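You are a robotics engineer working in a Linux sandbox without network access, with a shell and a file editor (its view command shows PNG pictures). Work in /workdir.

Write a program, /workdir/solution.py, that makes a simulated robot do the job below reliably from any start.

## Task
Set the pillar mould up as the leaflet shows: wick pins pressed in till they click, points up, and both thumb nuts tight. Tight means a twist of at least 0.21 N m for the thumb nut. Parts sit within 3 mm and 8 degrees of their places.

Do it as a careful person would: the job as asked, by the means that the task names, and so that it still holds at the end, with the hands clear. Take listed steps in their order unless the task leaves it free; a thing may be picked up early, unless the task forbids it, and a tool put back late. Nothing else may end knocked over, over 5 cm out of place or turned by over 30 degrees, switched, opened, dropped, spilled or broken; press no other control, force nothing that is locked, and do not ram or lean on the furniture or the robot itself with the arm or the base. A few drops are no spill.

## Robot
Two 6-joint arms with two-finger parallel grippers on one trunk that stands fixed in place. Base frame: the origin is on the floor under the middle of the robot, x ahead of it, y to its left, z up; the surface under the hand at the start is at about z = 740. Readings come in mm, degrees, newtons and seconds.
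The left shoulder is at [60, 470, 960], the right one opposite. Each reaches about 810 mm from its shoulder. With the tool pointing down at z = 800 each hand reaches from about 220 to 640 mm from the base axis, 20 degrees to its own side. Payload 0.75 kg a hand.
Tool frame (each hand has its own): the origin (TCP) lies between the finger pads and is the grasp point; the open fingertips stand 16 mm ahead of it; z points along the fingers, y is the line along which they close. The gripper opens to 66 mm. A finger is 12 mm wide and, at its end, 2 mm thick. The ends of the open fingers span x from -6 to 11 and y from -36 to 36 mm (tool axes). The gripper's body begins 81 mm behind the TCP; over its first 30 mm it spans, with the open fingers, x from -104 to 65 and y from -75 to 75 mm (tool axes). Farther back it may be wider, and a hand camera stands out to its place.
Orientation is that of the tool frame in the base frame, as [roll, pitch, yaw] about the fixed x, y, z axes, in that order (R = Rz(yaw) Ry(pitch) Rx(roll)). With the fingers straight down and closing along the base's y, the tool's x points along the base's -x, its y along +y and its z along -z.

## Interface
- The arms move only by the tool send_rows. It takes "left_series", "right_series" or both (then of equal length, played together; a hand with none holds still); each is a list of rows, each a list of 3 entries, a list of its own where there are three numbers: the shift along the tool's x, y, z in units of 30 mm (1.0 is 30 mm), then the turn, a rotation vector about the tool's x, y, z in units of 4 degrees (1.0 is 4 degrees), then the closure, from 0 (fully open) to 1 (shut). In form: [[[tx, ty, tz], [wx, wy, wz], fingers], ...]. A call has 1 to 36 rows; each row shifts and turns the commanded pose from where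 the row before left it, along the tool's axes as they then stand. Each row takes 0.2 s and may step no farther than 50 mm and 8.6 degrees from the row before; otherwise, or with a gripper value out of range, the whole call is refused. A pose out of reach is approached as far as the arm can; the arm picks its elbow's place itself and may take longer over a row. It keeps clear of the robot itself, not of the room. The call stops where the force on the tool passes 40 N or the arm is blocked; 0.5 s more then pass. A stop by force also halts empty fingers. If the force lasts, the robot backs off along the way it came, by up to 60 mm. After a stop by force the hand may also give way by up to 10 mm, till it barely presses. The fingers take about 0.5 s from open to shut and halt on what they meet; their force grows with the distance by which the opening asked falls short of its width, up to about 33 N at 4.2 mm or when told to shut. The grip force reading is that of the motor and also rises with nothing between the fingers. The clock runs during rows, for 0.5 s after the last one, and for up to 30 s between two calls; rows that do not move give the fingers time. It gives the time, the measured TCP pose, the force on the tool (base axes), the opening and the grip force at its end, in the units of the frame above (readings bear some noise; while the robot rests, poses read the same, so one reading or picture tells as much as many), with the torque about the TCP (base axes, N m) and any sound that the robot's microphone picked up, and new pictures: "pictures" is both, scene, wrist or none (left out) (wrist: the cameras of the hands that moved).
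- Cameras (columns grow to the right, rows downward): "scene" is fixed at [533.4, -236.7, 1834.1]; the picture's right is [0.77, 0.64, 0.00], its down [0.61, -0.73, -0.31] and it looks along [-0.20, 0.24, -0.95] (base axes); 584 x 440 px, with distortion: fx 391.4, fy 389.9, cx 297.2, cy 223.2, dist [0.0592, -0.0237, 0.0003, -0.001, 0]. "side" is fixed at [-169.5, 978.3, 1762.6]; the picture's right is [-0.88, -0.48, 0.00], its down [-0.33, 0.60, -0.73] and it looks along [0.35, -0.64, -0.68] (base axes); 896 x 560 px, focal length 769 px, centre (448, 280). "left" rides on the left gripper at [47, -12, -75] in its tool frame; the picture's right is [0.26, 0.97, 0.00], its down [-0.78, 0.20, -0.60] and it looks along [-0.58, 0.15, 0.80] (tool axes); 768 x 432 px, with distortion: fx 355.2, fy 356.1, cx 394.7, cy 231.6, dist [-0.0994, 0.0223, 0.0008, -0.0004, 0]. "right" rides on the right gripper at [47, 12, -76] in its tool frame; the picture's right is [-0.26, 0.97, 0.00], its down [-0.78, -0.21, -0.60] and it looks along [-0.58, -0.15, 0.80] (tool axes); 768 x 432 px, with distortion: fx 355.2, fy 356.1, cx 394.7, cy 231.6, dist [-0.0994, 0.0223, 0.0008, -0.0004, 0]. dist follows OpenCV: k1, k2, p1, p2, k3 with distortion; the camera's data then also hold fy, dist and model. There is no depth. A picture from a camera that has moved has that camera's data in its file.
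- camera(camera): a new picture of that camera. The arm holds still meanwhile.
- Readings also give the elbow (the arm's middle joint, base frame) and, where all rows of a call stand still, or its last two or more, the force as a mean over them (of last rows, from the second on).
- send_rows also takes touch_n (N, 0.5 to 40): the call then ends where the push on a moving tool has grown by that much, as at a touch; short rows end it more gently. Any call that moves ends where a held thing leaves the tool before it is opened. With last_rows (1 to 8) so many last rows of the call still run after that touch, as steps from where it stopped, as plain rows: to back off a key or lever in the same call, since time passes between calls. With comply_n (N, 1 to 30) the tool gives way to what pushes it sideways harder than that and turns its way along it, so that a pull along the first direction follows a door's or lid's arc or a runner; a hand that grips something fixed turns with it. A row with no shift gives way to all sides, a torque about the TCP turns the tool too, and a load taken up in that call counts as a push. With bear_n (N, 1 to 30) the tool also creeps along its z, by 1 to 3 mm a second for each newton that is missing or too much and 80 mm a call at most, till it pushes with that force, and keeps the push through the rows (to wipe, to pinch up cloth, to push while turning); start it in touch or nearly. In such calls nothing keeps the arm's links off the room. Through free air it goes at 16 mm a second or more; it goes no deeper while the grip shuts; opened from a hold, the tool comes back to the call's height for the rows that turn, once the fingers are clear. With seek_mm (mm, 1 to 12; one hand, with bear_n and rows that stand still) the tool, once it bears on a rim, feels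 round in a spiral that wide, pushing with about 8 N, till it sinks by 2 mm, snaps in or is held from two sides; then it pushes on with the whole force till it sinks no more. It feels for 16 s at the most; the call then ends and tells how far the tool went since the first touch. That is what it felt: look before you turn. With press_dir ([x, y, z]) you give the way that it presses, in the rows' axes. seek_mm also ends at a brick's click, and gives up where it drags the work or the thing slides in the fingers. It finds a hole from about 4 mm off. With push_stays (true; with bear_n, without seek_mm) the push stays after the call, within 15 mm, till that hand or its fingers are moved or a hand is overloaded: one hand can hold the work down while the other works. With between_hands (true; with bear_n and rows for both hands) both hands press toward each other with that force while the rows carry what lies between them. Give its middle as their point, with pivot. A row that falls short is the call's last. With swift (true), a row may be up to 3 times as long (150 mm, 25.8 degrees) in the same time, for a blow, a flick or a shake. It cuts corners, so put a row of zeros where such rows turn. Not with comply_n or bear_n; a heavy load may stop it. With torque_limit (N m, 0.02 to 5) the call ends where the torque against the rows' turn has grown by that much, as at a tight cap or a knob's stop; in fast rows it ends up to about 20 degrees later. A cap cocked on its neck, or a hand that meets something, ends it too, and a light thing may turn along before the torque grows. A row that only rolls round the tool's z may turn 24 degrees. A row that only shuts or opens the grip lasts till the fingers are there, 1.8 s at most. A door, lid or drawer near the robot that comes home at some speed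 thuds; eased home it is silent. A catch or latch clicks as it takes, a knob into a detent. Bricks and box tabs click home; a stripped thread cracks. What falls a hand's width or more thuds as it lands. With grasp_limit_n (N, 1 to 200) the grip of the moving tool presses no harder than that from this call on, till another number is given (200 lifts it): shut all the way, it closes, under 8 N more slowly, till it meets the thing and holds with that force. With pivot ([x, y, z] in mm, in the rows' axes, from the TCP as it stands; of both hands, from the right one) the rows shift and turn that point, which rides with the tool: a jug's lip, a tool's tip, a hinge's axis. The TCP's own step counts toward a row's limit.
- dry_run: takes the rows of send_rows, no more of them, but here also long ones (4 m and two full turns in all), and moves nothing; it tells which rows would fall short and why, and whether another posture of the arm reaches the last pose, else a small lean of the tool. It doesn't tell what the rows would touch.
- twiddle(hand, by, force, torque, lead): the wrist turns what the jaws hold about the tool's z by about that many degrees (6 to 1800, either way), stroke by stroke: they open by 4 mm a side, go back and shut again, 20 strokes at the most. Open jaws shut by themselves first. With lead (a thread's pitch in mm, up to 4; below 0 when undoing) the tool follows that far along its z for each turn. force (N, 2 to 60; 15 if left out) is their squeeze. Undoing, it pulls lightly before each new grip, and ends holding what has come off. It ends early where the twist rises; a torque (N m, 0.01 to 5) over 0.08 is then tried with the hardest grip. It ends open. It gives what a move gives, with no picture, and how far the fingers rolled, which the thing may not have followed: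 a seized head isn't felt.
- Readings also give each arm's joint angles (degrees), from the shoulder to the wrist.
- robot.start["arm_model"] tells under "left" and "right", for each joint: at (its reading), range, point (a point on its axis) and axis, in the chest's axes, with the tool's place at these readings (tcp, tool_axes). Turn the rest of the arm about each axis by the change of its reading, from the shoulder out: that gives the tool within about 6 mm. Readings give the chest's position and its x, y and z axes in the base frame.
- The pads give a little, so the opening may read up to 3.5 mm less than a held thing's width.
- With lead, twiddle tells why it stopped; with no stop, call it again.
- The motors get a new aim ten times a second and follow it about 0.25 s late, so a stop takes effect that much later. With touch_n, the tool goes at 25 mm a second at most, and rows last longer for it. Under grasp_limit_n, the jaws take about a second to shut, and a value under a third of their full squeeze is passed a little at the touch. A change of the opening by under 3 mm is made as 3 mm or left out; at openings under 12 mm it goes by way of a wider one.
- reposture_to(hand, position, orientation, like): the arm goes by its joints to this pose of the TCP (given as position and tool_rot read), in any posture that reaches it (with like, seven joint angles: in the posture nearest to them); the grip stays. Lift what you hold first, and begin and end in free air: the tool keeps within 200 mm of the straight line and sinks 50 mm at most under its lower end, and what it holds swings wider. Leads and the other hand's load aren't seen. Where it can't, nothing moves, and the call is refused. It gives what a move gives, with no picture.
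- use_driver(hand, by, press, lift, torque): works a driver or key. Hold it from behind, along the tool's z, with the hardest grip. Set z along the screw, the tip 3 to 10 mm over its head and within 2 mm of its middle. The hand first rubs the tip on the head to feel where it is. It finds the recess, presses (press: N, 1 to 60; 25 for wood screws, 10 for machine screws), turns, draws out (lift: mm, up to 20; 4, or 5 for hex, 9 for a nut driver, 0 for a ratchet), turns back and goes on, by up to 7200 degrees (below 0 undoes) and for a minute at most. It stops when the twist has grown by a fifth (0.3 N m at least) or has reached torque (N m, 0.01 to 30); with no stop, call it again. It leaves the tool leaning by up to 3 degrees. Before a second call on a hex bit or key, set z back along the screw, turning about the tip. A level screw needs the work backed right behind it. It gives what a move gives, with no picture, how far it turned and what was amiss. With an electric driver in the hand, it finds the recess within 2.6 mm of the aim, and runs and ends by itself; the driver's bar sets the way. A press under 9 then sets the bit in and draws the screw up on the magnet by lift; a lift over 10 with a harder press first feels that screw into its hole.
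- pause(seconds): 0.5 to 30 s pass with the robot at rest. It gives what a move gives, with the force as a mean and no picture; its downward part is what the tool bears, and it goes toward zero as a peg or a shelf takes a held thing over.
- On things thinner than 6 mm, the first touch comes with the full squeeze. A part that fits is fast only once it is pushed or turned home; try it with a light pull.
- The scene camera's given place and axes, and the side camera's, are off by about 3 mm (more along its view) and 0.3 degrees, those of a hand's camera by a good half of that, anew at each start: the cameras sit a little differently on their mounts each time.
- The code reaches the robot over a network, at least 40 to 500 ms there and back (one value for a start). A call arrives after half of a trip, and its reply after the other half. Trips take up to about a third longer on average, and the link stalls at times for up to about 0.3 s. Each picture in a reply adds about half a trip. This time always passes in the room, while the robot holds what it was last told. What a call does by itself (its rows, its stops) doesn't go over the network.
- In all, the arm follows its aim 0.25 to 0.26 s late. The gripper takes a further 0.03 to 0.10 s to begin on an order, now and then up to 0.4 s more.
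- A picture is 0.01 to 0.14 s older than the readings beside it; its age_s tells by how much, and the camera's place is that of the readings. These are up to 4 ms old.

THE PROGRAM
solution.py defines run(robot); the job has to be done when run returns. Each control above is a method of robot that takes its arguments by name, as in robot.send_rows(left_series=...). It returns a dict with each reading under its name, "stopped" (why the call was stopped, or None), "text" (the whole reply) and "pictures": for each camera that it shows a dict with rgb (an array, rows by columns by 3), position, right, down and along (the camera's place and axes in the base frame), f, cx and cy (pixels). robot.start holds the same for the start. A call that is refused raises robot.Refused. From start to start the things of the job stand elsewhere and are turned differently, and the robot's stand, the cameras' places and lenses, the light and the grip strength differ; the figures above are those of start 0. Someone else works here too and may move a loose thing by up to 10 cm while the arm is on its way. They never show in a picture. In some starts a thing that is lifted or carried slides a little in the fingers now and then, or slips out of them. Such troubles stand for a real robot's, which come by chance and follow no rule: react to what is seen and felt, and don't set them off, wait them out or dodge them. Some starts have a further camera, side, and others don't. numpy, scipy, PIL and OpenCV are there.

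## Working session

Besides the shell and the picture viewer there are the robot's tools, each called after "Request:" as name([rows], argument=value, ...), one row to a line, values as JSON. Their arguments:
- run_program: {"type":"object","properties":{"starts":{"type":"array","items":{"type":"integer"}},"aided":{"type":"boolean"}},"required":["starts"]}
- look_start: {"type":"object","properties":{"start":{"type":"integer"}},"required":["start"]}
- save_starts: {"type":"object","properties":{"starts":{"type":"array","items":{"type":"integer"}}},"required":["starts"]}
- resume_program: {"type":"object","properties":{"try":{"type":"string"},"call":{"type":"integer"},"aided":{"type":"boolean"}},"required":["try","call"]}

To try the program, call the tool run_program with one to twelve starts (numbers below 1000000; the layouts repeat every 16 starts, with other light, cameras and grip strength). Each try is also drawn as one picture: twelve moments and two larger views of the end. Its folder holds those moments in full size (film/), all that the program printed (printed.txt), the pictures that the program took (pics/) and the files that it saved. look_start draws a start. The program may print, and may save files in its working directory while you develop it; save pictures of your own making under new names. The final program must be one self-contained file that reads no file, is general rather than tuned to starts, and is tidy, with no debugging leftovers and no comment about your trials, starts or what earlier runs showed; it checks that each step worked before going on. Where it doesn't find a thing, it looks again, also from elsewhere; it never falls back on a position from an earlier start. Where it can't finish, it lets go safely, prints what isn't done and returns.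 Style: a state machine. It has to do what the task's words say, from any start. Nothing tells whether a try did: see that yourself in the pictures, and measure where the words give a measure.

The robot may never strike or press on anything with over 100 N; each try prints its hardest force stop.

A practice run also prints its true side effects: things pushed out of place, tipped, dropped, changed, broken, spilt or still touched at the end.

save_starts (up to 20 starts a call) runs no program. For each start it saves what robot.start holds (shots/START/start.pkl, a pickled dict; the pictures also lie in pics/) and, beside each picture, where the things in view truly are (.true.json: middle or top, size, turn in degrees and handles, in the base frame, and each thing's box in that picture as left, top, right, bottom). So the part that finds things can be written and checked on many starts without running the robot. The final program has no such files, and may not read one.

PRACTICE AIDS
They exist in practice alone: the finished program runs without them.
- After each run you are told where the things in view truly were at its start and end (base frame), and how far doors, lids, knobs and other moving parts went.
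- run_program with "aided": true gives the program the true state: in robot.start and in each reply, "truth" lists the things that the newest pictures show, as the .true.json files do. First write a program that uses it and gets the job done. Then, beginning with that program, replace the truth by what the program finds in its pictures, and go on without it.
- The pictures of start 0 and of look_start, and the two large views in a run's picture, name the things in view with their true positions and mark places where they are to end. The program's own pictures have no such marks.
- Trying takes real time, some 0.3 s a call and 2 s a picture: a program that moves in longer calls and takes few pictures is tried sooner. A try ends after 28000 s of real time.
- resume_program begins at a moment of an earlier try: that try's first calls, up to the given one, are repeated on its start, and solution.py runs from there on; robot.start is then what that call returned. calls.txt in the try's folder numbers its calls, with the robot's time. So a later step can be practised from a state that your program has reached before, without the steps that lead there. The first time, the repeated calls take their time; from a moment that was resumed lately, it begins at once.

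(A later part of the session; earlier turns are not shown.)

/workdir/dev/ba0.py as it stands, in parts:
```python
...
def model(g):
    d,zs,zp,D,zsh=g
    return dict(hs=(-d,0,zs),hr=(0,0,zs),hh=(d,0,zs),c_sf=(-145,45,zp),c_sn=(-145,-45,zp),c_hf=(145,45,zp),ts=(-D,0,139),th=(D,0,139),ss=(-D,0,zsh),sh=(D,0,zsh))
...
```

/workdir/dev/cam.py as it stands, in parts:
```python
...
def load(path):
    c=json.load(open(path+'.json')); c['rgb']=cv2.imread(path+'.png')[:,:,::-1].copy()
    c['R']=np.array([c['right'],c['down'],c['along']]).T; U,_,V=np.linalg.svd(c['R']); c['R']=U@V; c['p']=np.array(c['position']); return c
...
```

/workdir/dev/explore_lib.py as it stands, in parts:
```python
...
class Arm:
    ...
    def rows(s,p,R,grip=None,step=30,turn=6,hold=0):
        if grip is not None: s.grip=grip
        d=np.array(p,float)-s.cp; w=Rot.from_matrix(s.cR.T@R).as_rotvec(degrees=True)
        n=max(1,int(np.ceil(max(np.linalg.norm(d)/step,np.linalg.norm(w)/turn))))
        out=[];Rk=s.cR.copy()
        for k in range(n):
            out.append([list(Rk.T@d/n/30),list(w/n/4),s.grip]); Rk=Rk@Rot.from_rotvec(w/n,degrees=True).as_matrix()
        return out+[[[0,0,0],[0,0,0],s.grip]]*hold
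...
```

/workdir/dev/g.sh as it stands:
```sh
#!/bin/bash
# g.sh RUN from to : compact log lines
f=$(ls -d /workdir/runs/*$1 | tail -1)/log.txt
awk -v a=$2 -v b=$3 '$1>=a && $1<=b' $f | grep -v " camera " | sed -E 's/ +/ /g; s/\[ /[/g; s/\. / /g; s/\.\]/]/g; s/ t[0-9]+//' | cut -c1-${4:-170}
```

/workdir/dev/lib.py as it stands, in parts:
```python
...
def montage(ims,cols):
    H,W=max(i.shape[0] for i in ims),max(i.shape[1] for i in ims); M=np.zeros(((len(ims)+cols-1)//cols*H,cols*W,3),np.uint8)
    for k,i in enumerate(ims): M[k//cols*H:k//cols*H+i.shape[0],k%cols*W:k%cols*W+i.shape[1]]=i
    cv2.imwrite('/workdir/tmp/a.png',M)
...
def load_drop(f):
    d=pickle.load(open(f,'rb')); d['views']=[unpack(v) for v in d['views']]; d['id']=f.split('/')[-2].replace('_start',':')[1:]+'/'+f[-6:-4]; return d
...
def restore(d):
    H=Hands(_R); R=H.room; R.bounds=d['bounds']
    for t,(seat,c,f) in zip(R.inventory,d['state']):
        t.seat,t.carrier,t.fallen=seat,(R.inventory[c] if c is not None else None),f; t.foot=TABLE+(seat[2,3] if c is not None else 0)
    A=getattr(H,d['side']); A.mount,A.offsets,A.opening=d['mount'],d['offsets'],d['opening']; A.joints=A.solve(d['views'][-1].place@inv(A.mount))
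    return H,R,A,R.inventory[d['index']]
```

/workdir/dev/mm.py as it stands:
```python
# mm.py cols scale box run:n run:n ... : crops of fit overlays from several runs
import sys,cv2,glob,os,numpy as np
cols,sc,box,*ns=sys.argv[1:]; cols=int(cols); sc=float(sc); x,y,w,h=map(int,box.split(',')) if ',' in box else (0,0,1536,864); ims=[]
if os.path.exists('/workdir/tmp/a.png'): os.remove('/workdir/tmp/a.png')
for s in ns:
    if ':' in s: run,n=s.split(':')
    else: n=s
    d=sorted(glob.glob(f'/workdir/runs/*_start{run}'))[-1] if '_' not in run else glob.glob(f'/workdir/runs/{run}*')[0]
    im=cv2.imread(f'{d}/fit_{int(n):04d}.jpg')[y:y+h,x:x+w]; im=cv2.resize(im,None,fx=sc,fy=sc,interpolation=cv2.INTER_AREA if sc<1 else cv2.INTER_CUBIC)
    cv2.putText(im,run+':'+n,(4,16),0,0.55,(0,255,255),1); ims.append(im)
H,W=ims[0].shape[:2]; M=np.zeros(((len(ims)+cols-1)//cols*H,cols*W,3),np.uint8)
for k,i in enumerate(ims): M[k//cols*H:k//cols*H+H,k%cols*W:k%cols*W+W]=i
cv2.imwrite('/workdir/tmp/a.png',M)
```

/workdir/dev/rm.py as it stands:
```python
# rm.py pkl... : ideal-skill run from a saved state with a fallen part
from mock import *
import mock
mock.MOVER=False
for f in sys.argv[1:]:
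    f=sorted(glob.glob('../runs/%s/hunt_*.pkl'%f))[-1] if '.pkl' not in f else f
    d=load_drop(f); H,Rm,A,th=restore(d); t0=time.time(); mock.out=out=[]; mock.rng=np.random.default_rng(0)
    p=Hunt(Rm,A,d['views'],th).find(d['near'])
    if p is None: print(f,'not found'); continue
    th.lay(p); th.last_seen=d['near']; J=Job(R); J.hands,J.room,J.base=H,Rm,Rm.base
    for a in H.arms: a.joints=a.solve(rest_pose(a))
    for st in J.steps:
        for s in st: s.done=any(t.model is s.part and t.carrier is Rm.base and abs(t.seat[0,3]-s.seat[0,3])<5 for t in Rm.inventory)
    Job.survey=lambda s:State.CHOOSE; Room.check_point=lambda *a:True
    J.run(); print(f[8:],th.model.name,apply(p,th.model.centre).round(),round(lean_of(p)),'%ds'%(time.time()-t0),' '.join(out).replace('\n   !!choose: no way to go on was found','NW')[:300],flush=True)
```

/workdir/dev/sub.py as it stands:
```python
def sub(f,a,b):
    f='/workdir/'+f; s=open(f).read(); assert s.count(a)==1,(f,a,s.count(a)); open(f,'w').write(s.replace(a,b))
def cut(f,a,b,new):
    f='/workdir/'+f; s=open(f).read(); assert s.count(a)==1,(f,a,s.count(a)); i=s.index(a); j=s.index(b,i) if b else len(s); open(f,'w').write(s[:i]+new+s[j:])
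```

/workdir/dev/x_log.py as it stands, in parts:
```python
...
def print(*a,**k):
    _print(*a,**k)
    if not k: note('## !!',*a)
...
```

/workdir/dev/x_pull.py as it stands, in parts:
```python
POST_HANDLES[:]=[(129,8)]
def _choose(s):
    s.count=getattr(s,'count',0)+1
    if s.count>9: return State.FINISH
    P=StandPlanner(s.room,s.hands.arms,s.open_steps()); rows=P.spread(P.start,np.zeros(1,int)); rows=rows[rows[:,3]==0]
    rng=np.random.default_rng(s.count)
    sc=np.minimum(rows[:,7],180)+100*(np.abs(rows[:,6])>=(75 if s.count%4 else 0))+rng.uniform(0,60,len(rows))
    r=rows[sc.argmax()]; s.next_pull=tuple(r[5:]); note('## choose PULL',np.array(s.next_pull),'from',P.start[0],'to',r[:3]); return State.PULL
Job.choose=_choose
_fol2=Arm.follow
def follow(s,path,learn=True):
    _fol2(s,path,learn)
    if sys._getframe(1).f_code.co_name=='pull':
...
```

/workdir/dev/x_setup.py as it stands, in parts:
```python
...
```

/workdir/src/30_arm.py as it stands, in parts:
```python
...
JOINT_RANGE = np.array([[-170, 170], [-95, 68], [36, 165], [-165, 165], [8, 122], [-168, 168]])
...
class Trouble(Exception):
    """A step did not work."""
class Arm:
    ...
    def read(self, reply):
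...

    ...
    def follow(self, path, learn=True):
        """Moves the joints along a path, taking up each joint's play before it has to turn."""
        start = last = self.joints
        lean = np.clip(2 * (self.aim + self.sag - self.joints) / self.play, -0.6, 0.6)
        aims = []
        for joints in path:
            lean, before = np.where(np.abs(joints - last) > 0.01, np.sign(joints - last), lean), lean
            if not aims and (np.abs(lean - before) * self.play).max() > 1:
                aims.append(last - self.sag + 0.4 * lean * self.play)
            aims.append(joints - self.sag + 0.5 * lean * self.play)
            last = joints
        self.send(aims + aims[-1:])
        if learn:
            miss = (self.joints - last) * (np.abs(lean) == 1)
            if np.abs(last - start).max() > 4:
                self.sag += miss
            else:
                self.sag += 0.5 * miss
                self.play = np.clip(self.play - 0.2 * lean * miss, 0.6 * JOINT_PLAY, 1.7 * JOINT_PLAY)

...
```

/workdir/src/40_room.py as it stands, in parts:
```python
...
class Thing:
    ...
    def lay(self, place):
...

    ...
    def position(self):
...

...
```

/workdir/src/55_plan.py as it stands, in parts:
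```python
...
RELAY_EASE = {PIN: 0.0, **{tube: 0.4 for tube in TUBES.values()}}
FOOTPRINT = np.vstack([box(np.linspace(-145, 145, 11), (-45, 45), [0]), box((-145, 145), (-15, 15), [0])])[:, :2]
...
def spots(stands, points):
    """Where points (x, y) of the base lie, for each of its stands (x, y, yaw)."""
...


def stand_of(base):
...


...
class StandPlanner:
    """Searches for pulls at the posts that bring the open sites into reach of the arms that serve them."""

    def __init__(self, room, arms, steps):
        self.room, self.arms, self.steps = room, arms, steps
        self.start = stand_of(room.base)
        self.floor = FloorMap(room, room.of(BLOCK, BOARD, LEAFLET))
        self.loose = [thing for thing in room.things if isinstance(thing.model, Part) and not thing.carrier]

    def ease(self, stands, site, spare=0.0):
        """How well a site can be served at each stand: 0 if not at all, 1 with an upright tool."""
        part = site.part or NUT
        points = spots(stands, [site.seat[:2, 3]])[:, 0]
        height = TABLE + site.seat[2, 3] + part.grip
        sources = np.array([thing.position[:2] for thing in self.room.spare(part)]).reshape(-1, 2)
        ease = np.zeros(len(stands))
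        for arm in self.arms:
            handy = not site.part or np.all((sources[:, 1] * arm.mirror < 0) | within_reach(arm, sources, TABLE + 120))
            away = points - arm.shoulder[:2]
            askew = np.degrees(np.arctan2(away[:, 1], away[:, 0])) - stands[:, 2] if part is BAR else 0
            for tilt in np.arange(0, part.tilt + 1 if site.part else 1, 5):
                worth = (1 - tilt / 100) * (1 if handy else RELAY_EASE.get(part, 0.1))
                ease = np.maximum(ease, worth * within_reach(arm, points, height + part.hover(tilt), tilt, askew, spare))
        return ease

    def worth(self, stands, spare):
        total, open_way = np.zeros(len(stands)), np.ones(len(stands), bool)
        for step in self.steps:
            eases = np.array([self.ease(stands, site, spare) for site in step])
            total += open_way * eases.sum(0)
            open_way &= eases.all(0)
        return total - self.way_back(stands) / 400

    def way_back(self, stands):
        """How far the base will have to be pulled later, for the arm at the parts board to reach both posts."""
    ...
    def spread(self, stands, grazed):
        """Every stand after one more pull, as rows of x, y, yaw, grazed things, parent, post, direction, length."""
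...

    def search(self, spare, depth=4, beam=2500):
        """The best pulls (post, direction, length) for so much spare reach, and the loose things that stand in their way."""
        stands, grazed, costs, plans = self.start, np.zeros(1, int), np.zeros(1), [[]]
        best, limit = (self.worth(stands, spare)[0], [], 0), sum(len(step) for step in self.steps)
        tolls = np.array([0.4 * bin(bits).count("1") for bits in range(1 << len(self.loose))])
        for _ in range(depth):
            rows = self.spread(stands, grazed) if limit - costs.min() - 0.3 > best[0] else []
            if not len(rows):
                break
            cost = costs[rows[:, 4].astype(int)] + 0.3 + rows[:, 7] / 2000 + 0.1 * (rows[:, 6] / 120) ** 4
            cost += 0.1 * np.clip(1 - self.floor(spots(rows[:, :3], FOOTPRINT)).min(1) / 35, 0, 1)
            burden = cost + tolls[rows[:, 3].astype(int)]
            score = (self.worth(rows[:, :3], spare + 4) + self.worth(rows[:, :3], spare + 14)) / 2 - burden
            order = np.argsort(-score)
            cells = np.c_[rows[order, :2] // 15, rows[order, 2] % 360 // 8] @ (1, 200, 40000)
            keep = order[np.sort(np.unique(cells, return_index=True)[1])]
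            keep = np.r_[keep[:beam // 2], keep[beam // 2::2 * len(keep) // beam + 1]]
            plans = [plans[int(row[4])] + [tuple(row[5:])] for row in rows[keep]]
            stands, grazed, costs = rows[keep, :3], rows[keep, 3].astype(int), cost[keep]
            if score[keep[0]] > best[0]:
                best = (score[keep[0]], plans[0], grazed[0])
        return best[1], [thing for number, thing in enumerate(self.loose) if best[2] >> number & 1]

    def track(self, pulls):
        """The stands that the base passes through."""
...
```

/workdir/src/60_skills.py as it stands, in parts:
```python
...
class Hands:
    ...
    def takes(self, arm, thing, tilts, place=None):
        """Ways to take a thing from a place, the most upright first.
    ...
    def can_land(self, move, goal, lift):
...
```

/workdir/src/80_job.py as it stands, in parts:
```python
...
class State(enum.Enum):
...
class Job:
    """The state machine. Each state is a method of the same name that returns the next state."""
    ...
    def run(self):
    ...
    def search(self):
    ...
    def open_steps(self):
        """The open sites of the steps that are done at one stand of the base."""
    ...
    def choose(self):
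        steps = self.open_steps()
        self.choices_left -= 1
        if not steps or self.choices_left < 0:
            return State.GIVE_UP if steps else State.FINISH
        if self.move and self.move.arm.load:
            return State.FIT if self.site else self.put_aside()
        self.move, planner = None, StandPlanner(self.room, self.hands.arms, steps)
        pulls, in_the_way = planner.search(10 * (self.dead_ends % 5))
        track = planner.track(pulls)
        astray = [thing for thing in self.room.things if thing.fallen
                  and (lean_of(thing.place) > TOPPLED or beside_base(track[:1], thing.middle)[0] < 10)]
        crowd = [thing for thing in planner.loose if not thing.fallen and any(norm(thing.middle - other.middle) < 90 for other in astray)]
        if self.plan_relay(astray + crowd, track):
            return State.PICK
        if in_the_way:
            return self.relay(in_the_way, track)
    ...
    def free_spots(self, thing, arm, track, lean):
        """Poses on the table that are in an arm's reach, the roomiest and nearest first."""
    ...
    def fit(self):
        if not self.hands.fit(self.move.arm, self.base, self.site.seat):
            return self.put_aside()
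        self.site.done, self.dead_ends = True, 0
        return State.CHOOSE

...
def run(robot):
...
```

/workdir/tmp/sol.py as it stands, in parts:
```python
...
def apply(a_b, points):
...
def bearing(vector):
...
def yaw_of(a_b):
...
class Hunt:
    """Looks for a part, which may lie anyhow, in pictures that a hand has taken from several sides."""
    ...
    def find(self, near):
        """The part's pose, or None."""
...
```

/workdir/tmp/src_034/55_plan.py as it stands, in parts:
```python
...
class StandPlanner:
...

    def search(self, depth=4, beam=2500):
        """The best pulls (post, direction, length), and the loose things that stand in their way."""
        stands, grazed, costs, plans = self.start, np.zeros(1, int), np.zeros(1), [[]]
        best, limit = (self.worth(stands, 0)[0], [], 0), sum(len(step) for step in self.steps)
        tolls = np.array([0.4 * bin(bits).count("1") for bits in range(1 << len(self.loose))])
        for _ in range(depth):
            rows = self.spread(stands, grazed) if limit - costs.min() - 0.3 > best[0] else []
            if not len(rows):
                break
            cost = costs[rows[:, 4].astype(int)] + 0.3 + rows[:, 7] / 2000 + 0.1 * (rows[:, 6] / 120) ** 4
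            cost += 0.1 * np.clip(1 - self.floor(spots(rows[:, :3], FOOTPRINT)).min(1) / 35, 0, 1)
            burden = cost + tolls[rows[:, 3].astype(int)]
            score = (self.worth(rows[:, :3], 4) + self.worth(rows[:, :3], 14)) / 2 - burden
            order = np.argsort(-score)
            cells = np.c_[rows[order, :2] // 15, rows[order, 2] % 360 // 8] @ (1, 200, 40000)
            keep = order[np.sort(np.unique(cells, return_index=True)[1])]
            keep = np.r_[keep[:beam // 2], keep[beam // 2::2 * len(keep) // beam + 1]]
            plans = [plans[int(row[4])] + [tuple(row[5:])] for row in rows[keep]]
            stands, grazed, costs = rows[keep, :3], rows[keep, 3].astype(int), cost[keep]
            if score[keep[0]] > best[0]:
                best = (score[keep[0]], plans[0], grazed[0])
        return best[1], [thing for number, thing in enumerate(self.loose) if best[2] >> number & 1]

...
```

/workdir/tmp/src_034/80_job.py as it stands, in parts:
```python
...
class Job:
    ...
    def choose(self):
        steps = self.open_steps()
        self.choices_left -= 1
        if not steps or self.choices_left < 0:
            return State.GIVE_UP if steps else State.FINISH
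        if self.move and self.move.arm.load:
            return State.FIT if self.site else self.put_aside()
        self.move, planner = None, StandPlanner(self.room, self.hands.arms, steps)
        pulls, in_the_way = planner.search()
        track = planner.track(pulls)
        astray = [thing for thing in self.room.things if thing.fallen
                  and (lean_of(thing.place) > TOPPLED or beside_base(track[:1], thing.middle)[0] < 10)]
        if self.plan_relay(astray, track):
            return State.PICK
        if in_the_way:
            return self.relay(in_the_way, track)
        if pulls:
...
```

```bash
cd /workdir/dev; cat > e1.py <<'E'
from sub import *
f='src/30_arm.py'
sub(f,'''        start = last = self.joints
''','''        if np.min(path, axis=0)[4] < min(JOINT_RANGE[4, 0], self.joints[4]) - 1:
            raise Trouble("the %s wrist would have to flip" % self.side)
        start = last = self.joints
''')
sub(f,"miss = (self.joints - last) * (np.abs(lean) == 1)","miss = np.clip(self.joints - last, -4, 4) * (np.abs(lean) == 1)")
f='src/55_plan.py'
sub(f,'''    """Searches for pulls at the posts that bring the open sites into reach of the arms that serve them."""

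    def __init__(self, room, arms, steps):
        self.room, self.arms, self.steps = room, arms, steps
''','''    """Searches for pulls at the posts that bring the open sites into reach of the arms that serve them.

    After a dead end it asks for more spare reach, and every other time it does not count on handing parts over.
    """

    def __init__(self, room, arms, steps, dead_ends):
        self.room, self.arms, self.steps = room, arms, steps
        self.spare, self.relays = 10 * (dead_ends % 5), dead_ends % 2 == 0
''')
sub(f,"(1 if handy else RELAY_EASE.get(part, 0.1))","(1 if handy else self.relays * RELAY_EASE.get(part, 0.1))")
sub(f,'''    def search(self, spare, depth=4, beam=2500):
        """The best pulls (post, direction, length) for so much spare reach, and the loose things that stand in their way."""''','''    def search(self, depth=4, beam=2500):
        """The best pulls (post, direction, length), and the loose things that stand in their way."""''')
sub(f,"(self.worth(stands, spare)[0], [], 0)","(self.worth(stands, self.spare)[0], [], 0)")
sub(f,"(self.worth(rows[:, :3], spare + 4) + self.worth(rows[:, :3], spare + 14)) / 2","(self.worth(rows[:, :3], self.spare + 4) + self.worth(rows[:, :3], self.spare + 14)) / 2")
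f='src/80_job.py'
sub(f,"StandPlanner(self.room, self.hands.arms, steps)","StandPlanner(self.room, self.hands.arms, steps, self.dead_ends)")
sub(f,"planner.search(10 * (self.dead_ends % 5))","planner.search()")
sub(f,"self.site.done, self.dead_ends = True, 0","self.site.done, self.dead_ends, self.troubles = True, 0, 0")
E
python3 e1.py; sed -i 's/StandPlanner(s.room,s.hands.arms,s.open_steps())/StandPlanner(s.room,s.hands.arms,s.open_steps(),0)/' x_pull.py; (python3 mock.py 134 > ../tmp/m3.txt 2>&1 &) ; timeout 500 python3 rm.py 037_start121 037_start122 037_start123 037_start128; cat ../tmp/m3.txt; for r in 121 122 123 128 115; do grep "## hunt" ../runs/037_start$r/log.txt | tail -3| cut -c1-150; done
```

```text
037_start121/hunt_0547.pkl thumb nut [ 358. -323.  760.] 179 322s NW NW NW NW NW 
   !!Not done: thumb nut, thumb nut, tightening, tightening
037_start122/hunt_0355.pkl wick pin [429. 195. 738.] 93 50s NW NW NW NW NW 
   !!Not done: wick pin, square tube, round tube, hexagonal tube, bridge bar, washer, washer, t
037_start123/hunt_0171.pkl wick pin [671. 245. 734.] 90 34s Lpin10 NW NW P-122/30/60 NW NW Lsqu0>340,300 P122/-60/120 NW 
   !!Not done: wick pin, square tube, round tube, hexagonal tube, bridge bar, washer, washer, t
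037_start128/hunt_0513.pkl washer [ 357. -211.  760.] 28 24s Rwas0 NW NW NW P122/15/60 NW NW 
   !!Not done: washer, thumb nut, thumb nut, tightening, tightening
134 72s v5 v5 Lsqu0>500,400 Lrou10>600,460 P-122/15/240 Lpin0 Lpin0 Lpin10 Lsqu0 P122/0/240 Rhex0 
   !!choose: no way to go on was found 
   !!choose: no way to go on was found P122/-75/60 
   !!choose: no way to go on was found 
   !!choose: no way to go on was found 
   !!choose: no way to go on was found 
   !!Not done: round tube, bridge bar, washer, washer, thumb nut, thumb nut, tightening, tighte [ 440. -174.  -90.]
435 ## hunt washer [ 370. -137.  755.] lean 0 [([365.0, -144.0, 754.0], 125.0, 180)]
516 ## hunt thumb nut [ 366. -251.  760.] lean 179 [([361.0, -257.0, 760.0], -9.0, 180)]
547 ## hunt thumb nut [ 358. -323.  760.] lean 179 [([352.0, -328.0, 760.0], -75.0, 180)]
137 ## hunt wick pin [373. 238. 740.] lean 88 [([372.0, 239.0, 742.0], -70.0, 90)]
273 ## hunt wick pin [460. 330. 801.] lean 178 [([462.0, 330.0, 803.0], -113.0, 2)]
355 ## hunt wick pin [429. 195. 738.] lean 93 [([430.0, 201.0, 742.0], 147.0, 90)]
156 ## hunt wick pin none
171 ## hunt wick pin [671. 245. 734.] lean 90 [([671.0, 243.0, 742.0], -32.0, 90)]
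454 ## hunt washer [ 420. -137.  744.] lean 27 [([419.0, -142.0, 742.0], -35.0, 180)]
513 ## hunt washer [ 357. -211.  760.] lean 28 [([357.0, -213.0, 763.0], -93.0, 68)]
461 ## hunt wick pin [509. 366. 815.] lean 164 [([512.0, 367.0, 818.0], -137.0, 16)]
514 ## hunt wick pin [438. 504. 737.] lean 91 [([439.0, 503.0, 742.0], 120.0, 90)]
1551 ## hunt wick pin [339. 467. 738.] lean 91 [([342.0, 467.0, 742.0], -61.0, 90)]
```

```bash
cd /workdir/dev; cat > t134.py <<'E'
from mock import *
import mock
n=int(sys.argv[1]); mock.N=n%16; mock.rng=np.random.default_rng(n); mock.out=out=[]
J=Job(R)
def rec(s): return State.DONE
Job.recover=rec
J.run(); print(*out)
print([(t.model.name[:5],*np.r_[t.position[:2],yaw_of(t.place)].round()) for t in J.room.things if not t.carrier],J.room.bounds)
pickle.dump(([(o.seat,o.carrier and J.room.inventory.index(o.carrier),o.fallen) for o in J.room.inventory],J.room.bounds,[a.offsets for a in J.hands.arms],[[s.done for s in st] for st in J.steps]),open('../tmp/dead.pkl','wb'))
for d in range(4):
    P=StandPlanner(J.room,J.hands.arms,J.open_steps(),d); r=P.search(); print(d,r,P.worth(P.start,0),P.track(r[0])[-1], len(P.spread(P.start,np.zeros(1,int))), P.floor(spots(P.start, FOOTPRINT)).min())
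E
python3 t134.py 134 | sed 's/np.float64//g'; cat top.py | head -30
```

```text
v5 v5 Lsqu0>500,400 Lrou10>600,460 P-122/15/240 Lpin0 Lpin0 Lpin10 Lsqu0 P122/0/240 Rhex0 
   !!choose: no way to go on was found
[('leafl', (803.0), (-85.0), (-89.0)), ('base', (472.0), (-147.0), (-79.0)), ('parts', (544.0), (-451.0), (-113.0)), ('pin b', (581.0), (242.0), (-98.0)), ('round', (600.0), (460.0), (0.0))] [[ 336.   -550.  ]
 [ 903.55  550.  ]]
0 ([], []) [0.37] [ 471.95 -146.89  -79.14] 203 28.94198
1 ([], []) [-0.03] [ 471.95 -146.89  -79.14] 203 28.94198
2 ([((122.0), (-75.0), (60.0))], []) [0.37] [ 445.02 -170.95  -91.91] 203 28.94198
3 ([], []) [-0.03] [ 471.95 -146.89  -79.14] 203 28.94198
from lib import *
def top(v,z,cell=5.0):
    xs=np.arange(1050,100,-cell); ys=np.arange(850,-850,-cell); P=np.stack([*np.meshgrid(xs,ys,indexing='ij'),np.full((len(xs),len(ys)),TABLE+z)],-1)
    px=v.project(apply(inv(v.place),P)); return (v.colours(px)*v.shows(px,0)[...,None])[:,:,::-1].astype(np.uint8).copy()
if __name__=='__main__':
    ims=[]
    for n in map(int,sys.argv[2:]):
        st=pickle.load(open(f'/workdir/shots/{n}/start.pkl','rb')); im=top(View(st['pictures'][sys.argv[1]]),0,4.5); cv2.putText(im,str(n)+('s' if 'side' in st['pictures'] else ''),(2,14),0,0.5,(0,255,0)); ims.append(im)
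    montage(ims,4)
```

```bash
cd /workdir/dev; cat > e1.py <<'E'
from sub import *
f='src/55_plan.py'
sub(f,"        return total - self.way_back(stands) / 400\n","        return np.where(total > 0, total, -5) - self.way_back(stands) / 400\n")
E
python3 e1.py; (python3 mock.py 134 > ../tmp/m3.txt 2>&1 &) ; cat > sv.py <<'E'
# sv.py pkl... : montage of views of a hunt
from lib import *
ims=[]
for f in sys.argv[1:]:
    f=sorted(glob.glob('../runs/%s/hunt_*.pkl'%f))[-1] if '.pkl' not in f else f
    d=load_drop(f)
    for v in d['views'][:3]:
        im=cv2.resize(v.rgb[::-1,::-1,::-1].astype(np.uint8),None,fx=0.8,fy=0.8); cv2.putText(im,f[8:],(4,16),0,0.5,(0,255,255)); ims.append(im)
montage(ims,3)
E
python3 sv.py 037_start121 037_start122 037_start123; sleep 45; cat ../tmp/m3.txt
```

```text
(no output)
```

View /workdir/tmp/a.png

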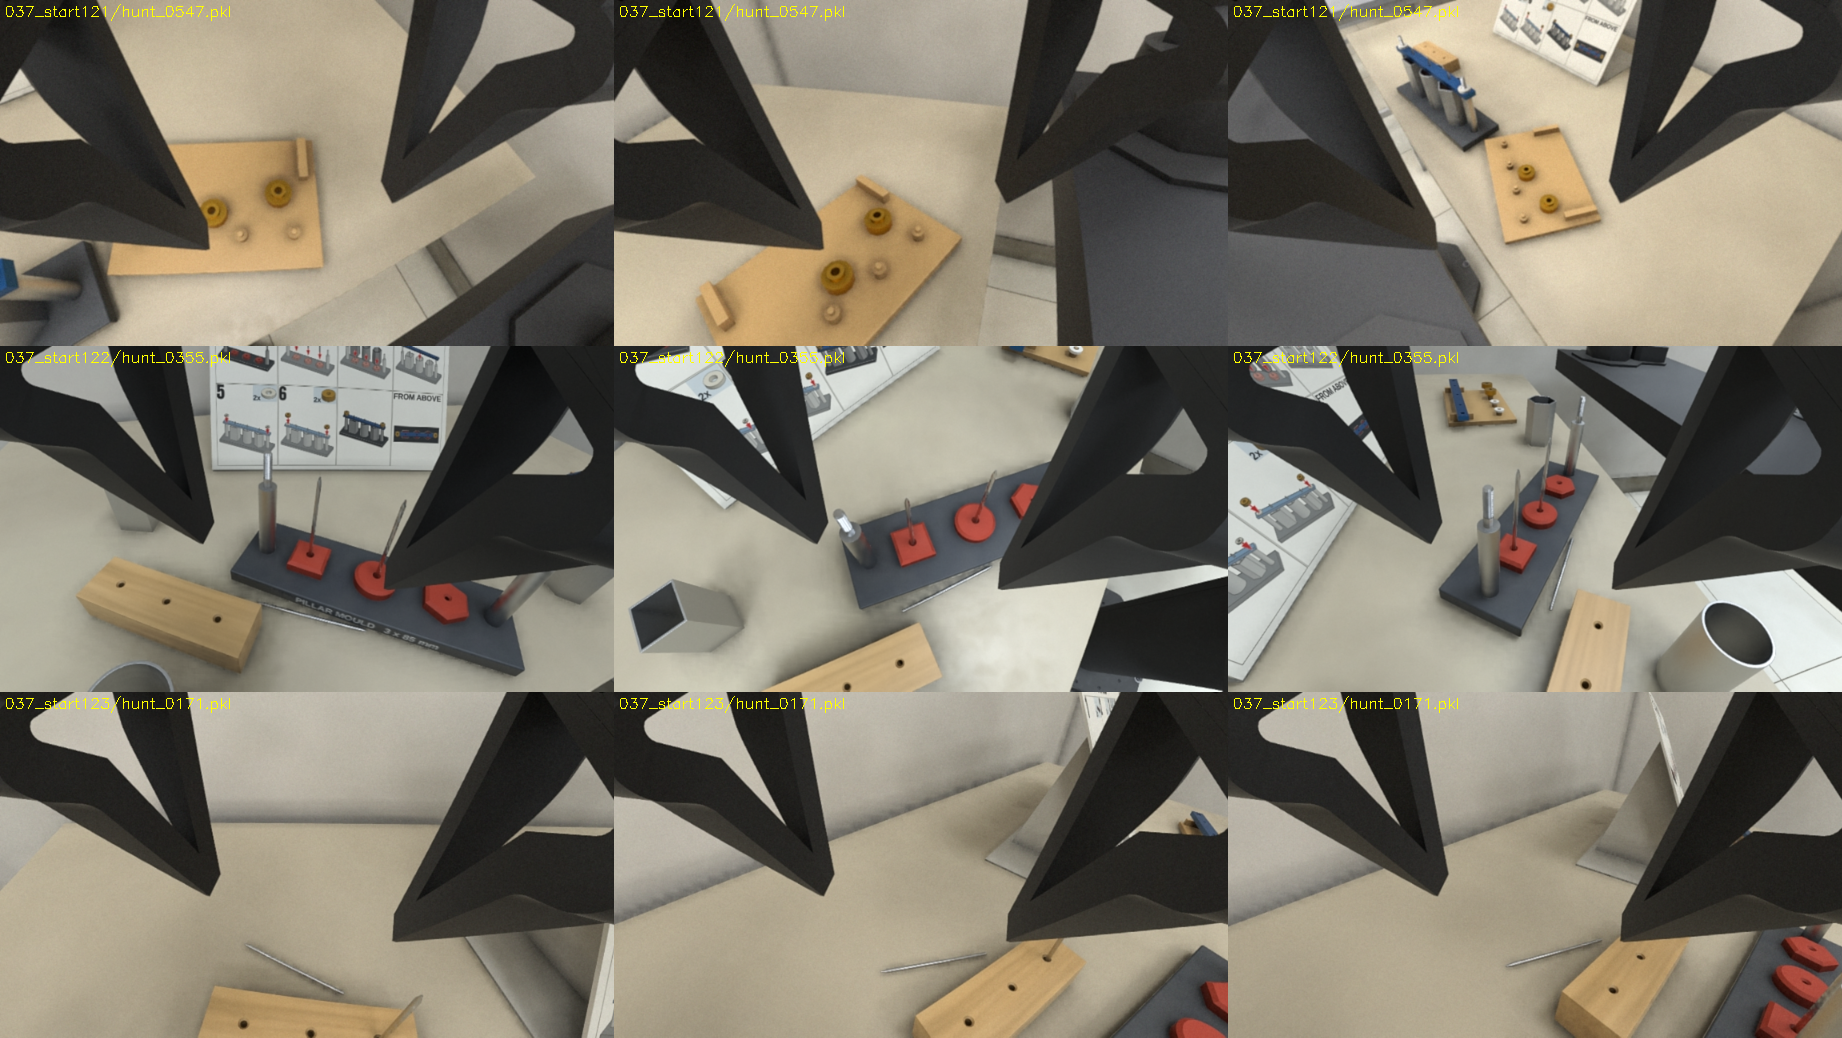

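```bash
cd /workdir/dev; cat ../tmp/m3.txt; cat > t121.py <<'E'
from mock import *
import mock
f=sorted(glob.glob('../runs/037_start121/hunt_*.pkl'))[-1]
d=load_drop(f); H,Rm,A,th=restore(d)
p=Hunt(Rm,A,d['views'],th).find(d['near'])
th.lay(p); th.last_seen=d['near']; J=Job(R); J.hands,J.room,J.base=H,Rm,Rm.base
ms=list(H.takes(H.right,th,range(0,150,5))); print([(round(np.degrees(np.arccos(-m.held[2,2]))),m.held[:3,3].round()) for m in ms])
S=J.free_spots(th,H.right,stand_of(Rm.base),90); print(len(S))
for s in S[:24:2]:
    print(s[:3,3].round(),round(bearing(s[:3,2])),[int(H.can_land(m,s,35)) for m in ms],[int(any(H.takes(H.right,th,[t],s))) for t in (35,45,50,55,65)])
E
python3 t121.py
```

```text
[(130, array([-4., -6.,  4.])), (135, array([-2., -7.,  4.])), (140, array([-3., -6.,  3.])), (145, array([-3., -5.,  3.]))]
300
[ 324. -447.  755.] 120 [1, 1, 1, 1] [0, 0, 0, 0, 1]
[ 328. -440.  755.] 180 [0, 0, 0, 0] [0, 0, 0, 0, 0]
[ 324. -433.  755.] -120 [1, 0, 0, 0] [0, 0, 0, 0, 0]
[ 316. -433.  755.] -60 [1, 0, 0, 0] [0, 1, 1, 1, 1]
[ 320. -448.  755.] 90 [1, 1, 1, 1] [0, 0, 1, 1, 1]
[ 313. -444.  755.] 30 [0, 0, 0, 0] [0, 0, 1, 1, 1]
[ 487. -404.  755.] 150 [1, 1, 1, 0] [0, 0, 1, 1, 1]
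[ 472. -400.  755.] 0 [0, 0, 0, 0] [0, 0, 1, 1, 1]
[ 367. -476.  755.] -150 [0, 0, 0, 0] [0, 0, 0, 0, 0]
[ 367. -484.  755.] 150 [0, 0, 0, 0] [0, 0, 0, 0, 0]
[ 364. -473.  755.] -120 [1, 1, 0, 0] [0, 1, 1, 1, 1]
[ 356. -473.  755.] -60 [1, 0, 0, 0] [0, 1, 1, 1, 1]
```

```bash
cd /workdir/dev; cat ../tmp/m3.txt; bash g.sh 037_start115 140 330 130 | grep -E "##|hold|fit pin" | head -60; python3 mm.py 4 0.5 300,150,940,714 037_start115:$(grep "hold wick" ../runs/037_start115/log.txt | awk '$1>200 && $1<330 {print $1}' | head -8 | tr '\n' ' ')
```

```text
134 61s v5 v5 Lsqu0>500,400 Lrou10>600,460 P-122/15/240 Lpin0 Lpin0 Lpin10 Lsqu0 P122/0/240 Rhex0 
   !!choose: no way to go on was found P-122/0/120 mv P-122/0/135 Lrou5 P122/-15/195 P122/-15/120 Rbar0 Rwas0 Rwas0 Rnut0 Rnut0 T T OK [ 419. -208.  -97.]
140 ## !! fit: the wick pin slipped out
159 ## hunt wick pin [510 315 773] lean 94 [([513.0, 306.0, 776.0], 10.0, 90)]
159 ## search [[286.0, -548.0], [931.0, 547.0]] [('leafl', 804, 40, -99), ('base', 415, 109, 53), ('parts', 421, -281, -109), ('pi
159 ## choose PICK left wick pin tilt 85 (array([388., 392., 742]), 90, 23)
163 ## !! pick: the wick pin is not where it was
169 ## search [[286.0, -548.0], [931.0, 547.0]] [('leafl', 804, 40, -99), ('base', 415, 109, 53), ('parts', 421, -281, -109), ('pi
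169 ## choose PICK left wick pin tilt 80 (array([332., 392., 742]), 90, 83)
173 ## point False 0.28
173 ## choose PICK left wick pin tilt 75 (array([332., 392., 742]), 90, 24)
176 ## point True 0.54
188 hold wick pin 0.05 2 slid [0 0 0] [0 0 0]
201 ## set_down
201 ## choose PICK left wick pin tilt 45 (array([517., 356., 764]), 0, 39)
204 ## point True 0.63
216 fit pin block 1.00 134 d [-3.8 -1.5 2.8 -0 0 0.1]
216 hold wick pin 1.00 60 slid [0.3 0 -0.5] [-0.1 0 0.1]
218 fit pin block 0.99 123 d [-2.7 -1 1.9 -0 0.1 0 ]
218 hold wick pin 0.98 58 slid [0 0 0.3] [-0 -0 0]
223 ## probe wick pin tilt 45 [0.83 0.85 -1.34]
226 fit pin block 1.00 128 d [-2.9 -1.3 2.2 -0 0.1 0.1]
226 hold wick pin 1.00 58 slid [-0.1 0 0.3] [-0.1 0.1 0.1]
232 ## probe wick pin tilt 46 [-2 -0.13 -1.97]
236 fit pin block 1.00 128 d [-3.2 -0.9 2.1 -0 0.1 -0 ]
236 hold wick pin 0.97 57 slid [-0.1 -0 0.5] [0 -0 -0]
242 ## probe wick pin tilt 46 [-0.53 -0.99 -2.13]
245 fit pin block 1.00 127 d [-2.9 -1.2 1.9 -0 0.1 -0.1]
245 hold wick pin 0.93 54 slid [-0.1 -0 0.6] [0 -0 -0]
251 ## probe wick pin tilt 46 [-4.74 0.05 -3.62]
254 fit pin block 0.99 126 d [-2.8 -0.9 2 -0 0.1 0 ]
254 hold wick pin 0.97 58 slid [1.4 0 0.8] [0 0.1 -0 ]
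260 ## probe wick pin tilt 46 [-2.23 3.92 -2.23]
263 fit pin block 0.99 124 d [-2.3 -0.8 1.9 -0 0.1 -0 ]
263 hold wick pin 0.85 53 slid [0.3 0.2 -0.7] [-0.1 0.1 0.1]
271 ## probe wick pin tilt 47 [-4.4 -1.95 -4.27]
274 fit pin block 0.99 122 d [-3.5 -1.2 2.3 -0.1 0.1 0.1]
274 hold wick pin 0.98 58 slid [0.1 -0.3 1.2] [0.1 0 -0.1]
289 ## probe wick pin tilt 46 [-1.87 1.88 -3.17]
292 fit pin block 0.99 123 d [-2.8 -0.6 2 -0 0.1 -0 ]
292 hold wick pin 0.84 53 slid [0.2 0.2 -0.8] [-0.1 0.1 0.1]
296 ## probe wick pin tilt 46 [-2.25 -2.65 -2.51]
299 fit pin block 1.00 123 d [-3 -1 2.3 -0 0.1 0 ]
299 hold wick pin 0.98 54 slid [0.1 0.1 1.7] [-0.1 0.1 0.1]
303 ## probe wick pin tilt 47 [-0.8 -3.37 -4.15]
304 ## fit False
304 ## !! set_down: the wick pin did not go back into the block
309 ## search [[286.0, -548.0], [931.0, 547.0]] [('leafl', 804, 40, -99), ('base', 415, 111, 53), ('parts', 421, -281, -109), ('pi
309 ## choose SET_DOWN
313 fit pin block 1.00 121 d [-3.1 -1.2 2.3 -0 0.1 -0 ]
313 hold wick pin 0.98 56 slid [0.2 -0 -0.6] [-0.1 0.1 0.1]
319 ## probe wick pin tilt 46 [0.41 0.61 -4.15]
321 hold wick pin 0.56 32 slid [1.1 0.3 -2.5] [-0.1 0 0 ]
321 ## sink False [3.29 2.16 -3.57]
324 fit pin block 1.00 126 d [-3 -1.3 2.2 -0 0.1 -0 ]
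324 hold wick pin 0.83 54 slid [-0.5 -0.2 0.1] [-0.1 0.1 0.1]
329 ## probe wick pin tilt 46 [-2.93 -0.48 -3.9 ]
```

View /workdir/tmp/a.png

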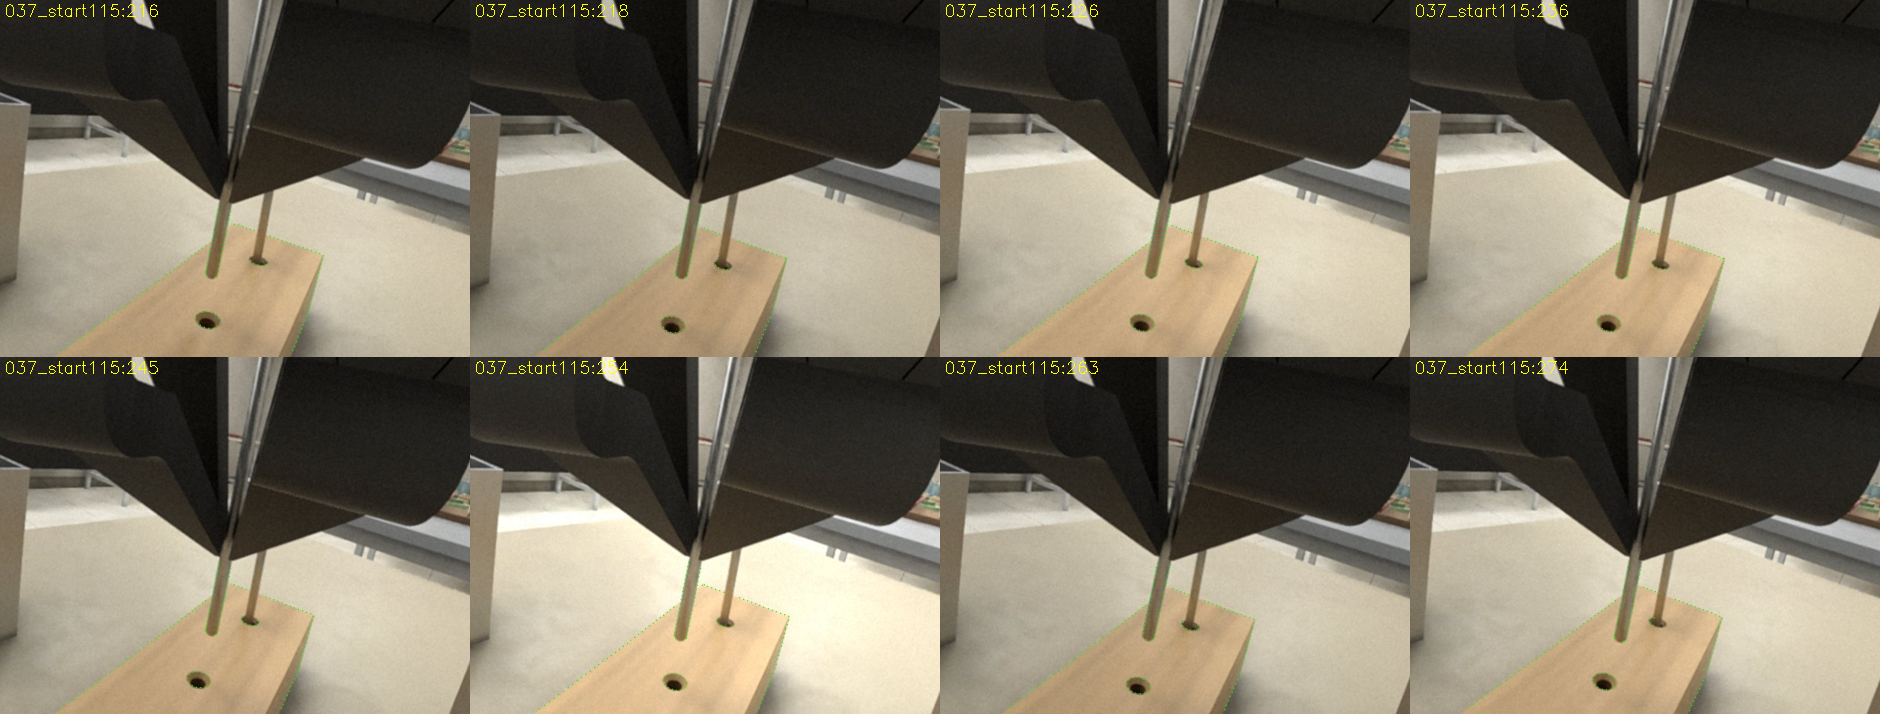

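```bash
cd /workdir/dev; cat > t.py <<'E'
from lib import *
import re
for run in sorted(glob.glob('../runs/03[257]*')):
    L=open(run+'/log.txt').read().split('\n'); hunted=False
    for k,l in enumerate(L):
        if 'touch_down<pick' in l: hunted=True
        if hunted and ' hold ' in l:
            hunted=False; n=int(l.split()[0]); d=pickle.load(open(run+'/hold_%04d.pkl'%n,'rb'))
            if d['name']!='wick pin': continue
            h=d['hold']; tips=apply(inv(h),np.array([[-1.8,0,15.7],[8.1,0,15.7]])); nrm=np.cross(h[:3,2],[0,1,0]); nrm*=np.sign(nrm[2])
            dist=((np.array([[-1.8,0,15.7],[8.1,0,15.7]])-h[:3,3])@nrm).max()
            res=[]
            for m in L[k:]:
                if '## probe' in m: res.append(re.sub(' +',' ',m[m.index('['):]))
                if '## fit' in m or '## set_down' in m or '!!' in m: res.append(m.split('##')[1][:30]); break
            print(run[8:],n,'tilt',round(np.degrees(np.arccos(-h[2,2]))),'axis above tip %.1f'%dist,len(res)-1,res[-2:])
E
python3 t.py; cat ../src/25_held.py
```

```text
035_start101 494 tilt 71 axis above tip 2.1 0 [' set_down']
035_start101 535 tilt 70 axis above tip 3.2 0 [' set_down']
035_start101 566 tilt 86 axis above tip 1.2 0 [' set_down']
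035_start101 611 tilt 69 axis above tip -0.5 0 [' set_down']
035_start101 669 tilt 70 axis above tip 3.4 0 [' set_down']
035_start101 701 tilt 55 axis above tip 6.4 4 ['[ 1.07 -0.43 -4.71]', ' fit True']
035_start101 914 tilt 91 axis above tip 1.0 0 [' set_down']
035_start101 952 tilt 60 axis above tip 2.4 0 [' set_down']
035_start101 1010 tilt 60 axis above tip 3.0 0 [' set_down']
035_start101 1052 tilt 60 axis above tip -0.8 0 [' set_down']
035_start101 1102 tilt 64 axis above tip -0.3 0 [' set_down']
035_start101 1141 tilt 55 axis above tip 3.6 1 ['[-0.97 -2.4 -6.85]', ' fit True']
035_start101 1332 tilt 100 axis above tip 3.2 0 [' set_down']
035_start101 1366 tilt 81 axis above tip 1.7 0 [' set_down']
035_start101 1408 tilt 59 axis above tip 3.5 0 [' set_down']
035_start101 1452 tilt 59 axis above tip 2.2 0 [' set_down']
035_start106 238 tilt 81 axis above tip 3.5 0 [' set_down']
035_start106 269 tilt 65 axis above tip -1.7 1 ['[ 0.62 2.93 -6.02]', ' !! set_down: the left arm was']
035_start109 220 tilt 55 axis above tip -0.7 0 [' set_down']
035_start110 159 tilt 126 axis above tip -3.3 0 [' set_down']
035_start110 198 tilt 80 axis above tip 3.5 0 [' set_down']
035_start110 234 tilt 60 axis above tip 1.2 1 ['[ 0.02 -1.41 -5. ]', ' fit True']
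035_start96 135 tilt 74 axis above tip -3.0 0 [' set_down']
035_start96 168 tilt 60 axis above tip 0.7 3 ['[ 2.78 -2.28 -6.17]', ' fit True']
037_start115 188 tilt 76 axis above tip -1.6 0 [' set_down']
037_start115 216 tilt 46 axis above tip 0.4 9 ['[-0.8 -3.37 -4.15]', ' fit False']
037_start115 537 tilt 49 axis above tip 0.9 0 [' set_down']
037_start115 566 tilt 45 axis above tip 0.6 0 [' fit False']
037_start115 603 tilt 51 axis above tip 0.5 0 [' set_down']
037_start115 631 tilt 51 axis above tip 0.4 0 [' set_down']
037_start115 661 tilt 51 axis above tip 0.5 0 [' set_down']
037_start115 695 tilt 51 axis above tip 0.3 0 [' set_down']
037_start115 729 tilt 51 axis above tip 0.5 0 [' set_down']
037_start115 770 tilt 51 axis above tip 1.1 0 [' set_down']
037_start115 804 tilt 51 axis above tip -0.1 0 [' set_down']
037_start115 832 tilt 51 axis above tip 0.4 0 [' set_down']
037_start115 860 tilt 51 axis above tip 0.6 0 [' set_down']
037_start115 892 tilt 51 axis above tip 3.5 0 [' set_down']
037_start115 923 tilt 51 axis above tip 0.4 0 [' set_down']
037_start115 950 tilt 51 axis above tip -0.2 0 [' set_down']
037_start115 981 tilt 52 axis above tip -0.3 0 [' set_down']
037_start115 1010 tilt 51 axis above tip 0.4 0 [' set_down']
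037_start115 1038 tilt 51 axis above tip -0.0 0 [' set_down']
037_start115 1064 tilt 51 axis above tip 0.6 0 [' set_down']
037_start115 1093 tilt 51 axis above tip -0.1 0 [' set_down']
037_start115 1135 tilt 51 axis above tip 5.0 0 [' set_down']
037_start115 1166 tilt 51 axis above tip 0.4 0 [' set_down']
037_start115 1209 tilt 52 axis above tip 0.5 0 [' set_down']
037_start115 1236 tilt 51 axis above tip 0.3 0 [' set_down']
037_start115 1263 tilt 51 axis above tip 0.4 0 [' set_down']
037_start115 1291 tilt 51 axis above tip 0.0 0 [' set_down']
037_start115 1320 tilt 51 axis above tip 0.5 0 [' set_down']
037_start115 1360 tilt 51 axis above tip 0.7 0 [' set_down']
037_start115 1387 tilt 51 axis above tip 0.3 0 [' set_down']
037_start115 1415 tilt 51 axis above tip 0.4 0 [' set_down']
037_start115 1447 tilt 51 axis above tip 0.8 0 [' set_down']
037_start115 1505 tilt 51 axis above tip 1.9 0 [' set_down']
037_start115 1575 tilt 52 axis above tip 0.4 0 [' set_down']
037_start122 187 tilt 50 axis above tip 3.9 1 ['[-0.93 -3.52 -7.6 ]', ' fit True']


# ---------------------------------------------------------------- a part between the fingers

def fit_between_pads(view, prior, pads, marks, covers, swing, turns=range(-12, 13, 3)):
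    """The best fit of a held part, which can only slide and swing in the x-y plane of pads."""
    starts = [prior] + [sweep(view, prior, marks, covers, *grid, pads) for grid in ((3, (0,), 2.0), (14, (0,), 3.0), (14, turns, 3.0))]
    fits = [fit_outline(view, start, marks, covers, start, (1.5, 1.5, 0.3, 0.2, 0.2, swing), (6, 4, 2.5, 2.5), pads)
            for start in starts]
    return max(fits, key=lambda fit: fit.share - 0.03 * fits.index(fit))


def pin_end(view, cam_pin, blots):
    """Follows a held pin from the fingers on, as a stripe that differs from both its sides. Gives the ray to its end.

    Blots are solids, each with its place, against which the pin does not show.
    """
    neck, foot = view.project(apply(cam_pin, [(0, 0, 28), (0, 0, 0)]))
    along, eyes = unit(foot - neck), [(inv(place) @ view.place, blot) for place, blot in blots]
    line = neck + np.arange(0, norm(foot - neck) + 50, 0.5)[:, None] * along
    blotted = np.any([blot.hides(eye[:3, 3], apply(eye, 500 * view.rays(line)), 1.5) for eye, blot in eyes], 0)
    across = (np.arange(-6, 7)[:, None] + (-10, 10, -2.5, 0, 2.5))[..., None] * along[::-1] * (1, -1)
    beside, on = np.split(view.colours(line[:, None, None] + across, 0.6), [2], 2)
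    contrast = np.abs(on - np.clip(on, beside.min(2, keepdims=True), beside.max(2, keepdims=True))).sum(3).mean(2).max(1)
    level = np.clip(np.median(contrast[:30]) / 3, 15, 30)
    last = np.cumsum((np.minimum(contrast, 2.2 * level) - level) * ~blotted).argmax()
    return view.rays(line[last])[0] if 6 < last < len(line) - 6 else None


def fit_held_pin(view, prior, pads, ray):
    """A pin's upper end tells how far it has slid, and the ray to its lower end how far it has swung."""
    fit = fit_between_pads(view, prior, pads, PIN_ENDS[1:], [], 0.1)
    cam_pin, top = fit.pose, pose((0, 0, 100))
    if ray is None:
        return fit
    for marks, swing, reaches in ((PIN_ENDS[1:], 0.1, (6, 4, 2.5)), (PIN_ENDS, 0.4, (2.5, 2.5))):
        for _ in range(3):
            eye, beyond = apply(inv(cam_pin), [(0, 0, 0), ray])
            spot = eye + (beyond - eye) * eye[2] / (eye[2] - beyond[2])
            miss = (spot @ pads[:3, 0] - 2) * pads[:3, 0]
            cam_pin = cam_pin @ top @ pose(rotation=rot(np.degrees(np.cross(miss, Z_AXIS)) / 100)) @ inv(top)
        fit = fit_outline(view, cam_pin, marks, [], cam_pin, (1, 1, 0.3, 0.3, 0.3, swing), reaches, pads)
        cam_pin = fit.pose
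    return fit
```

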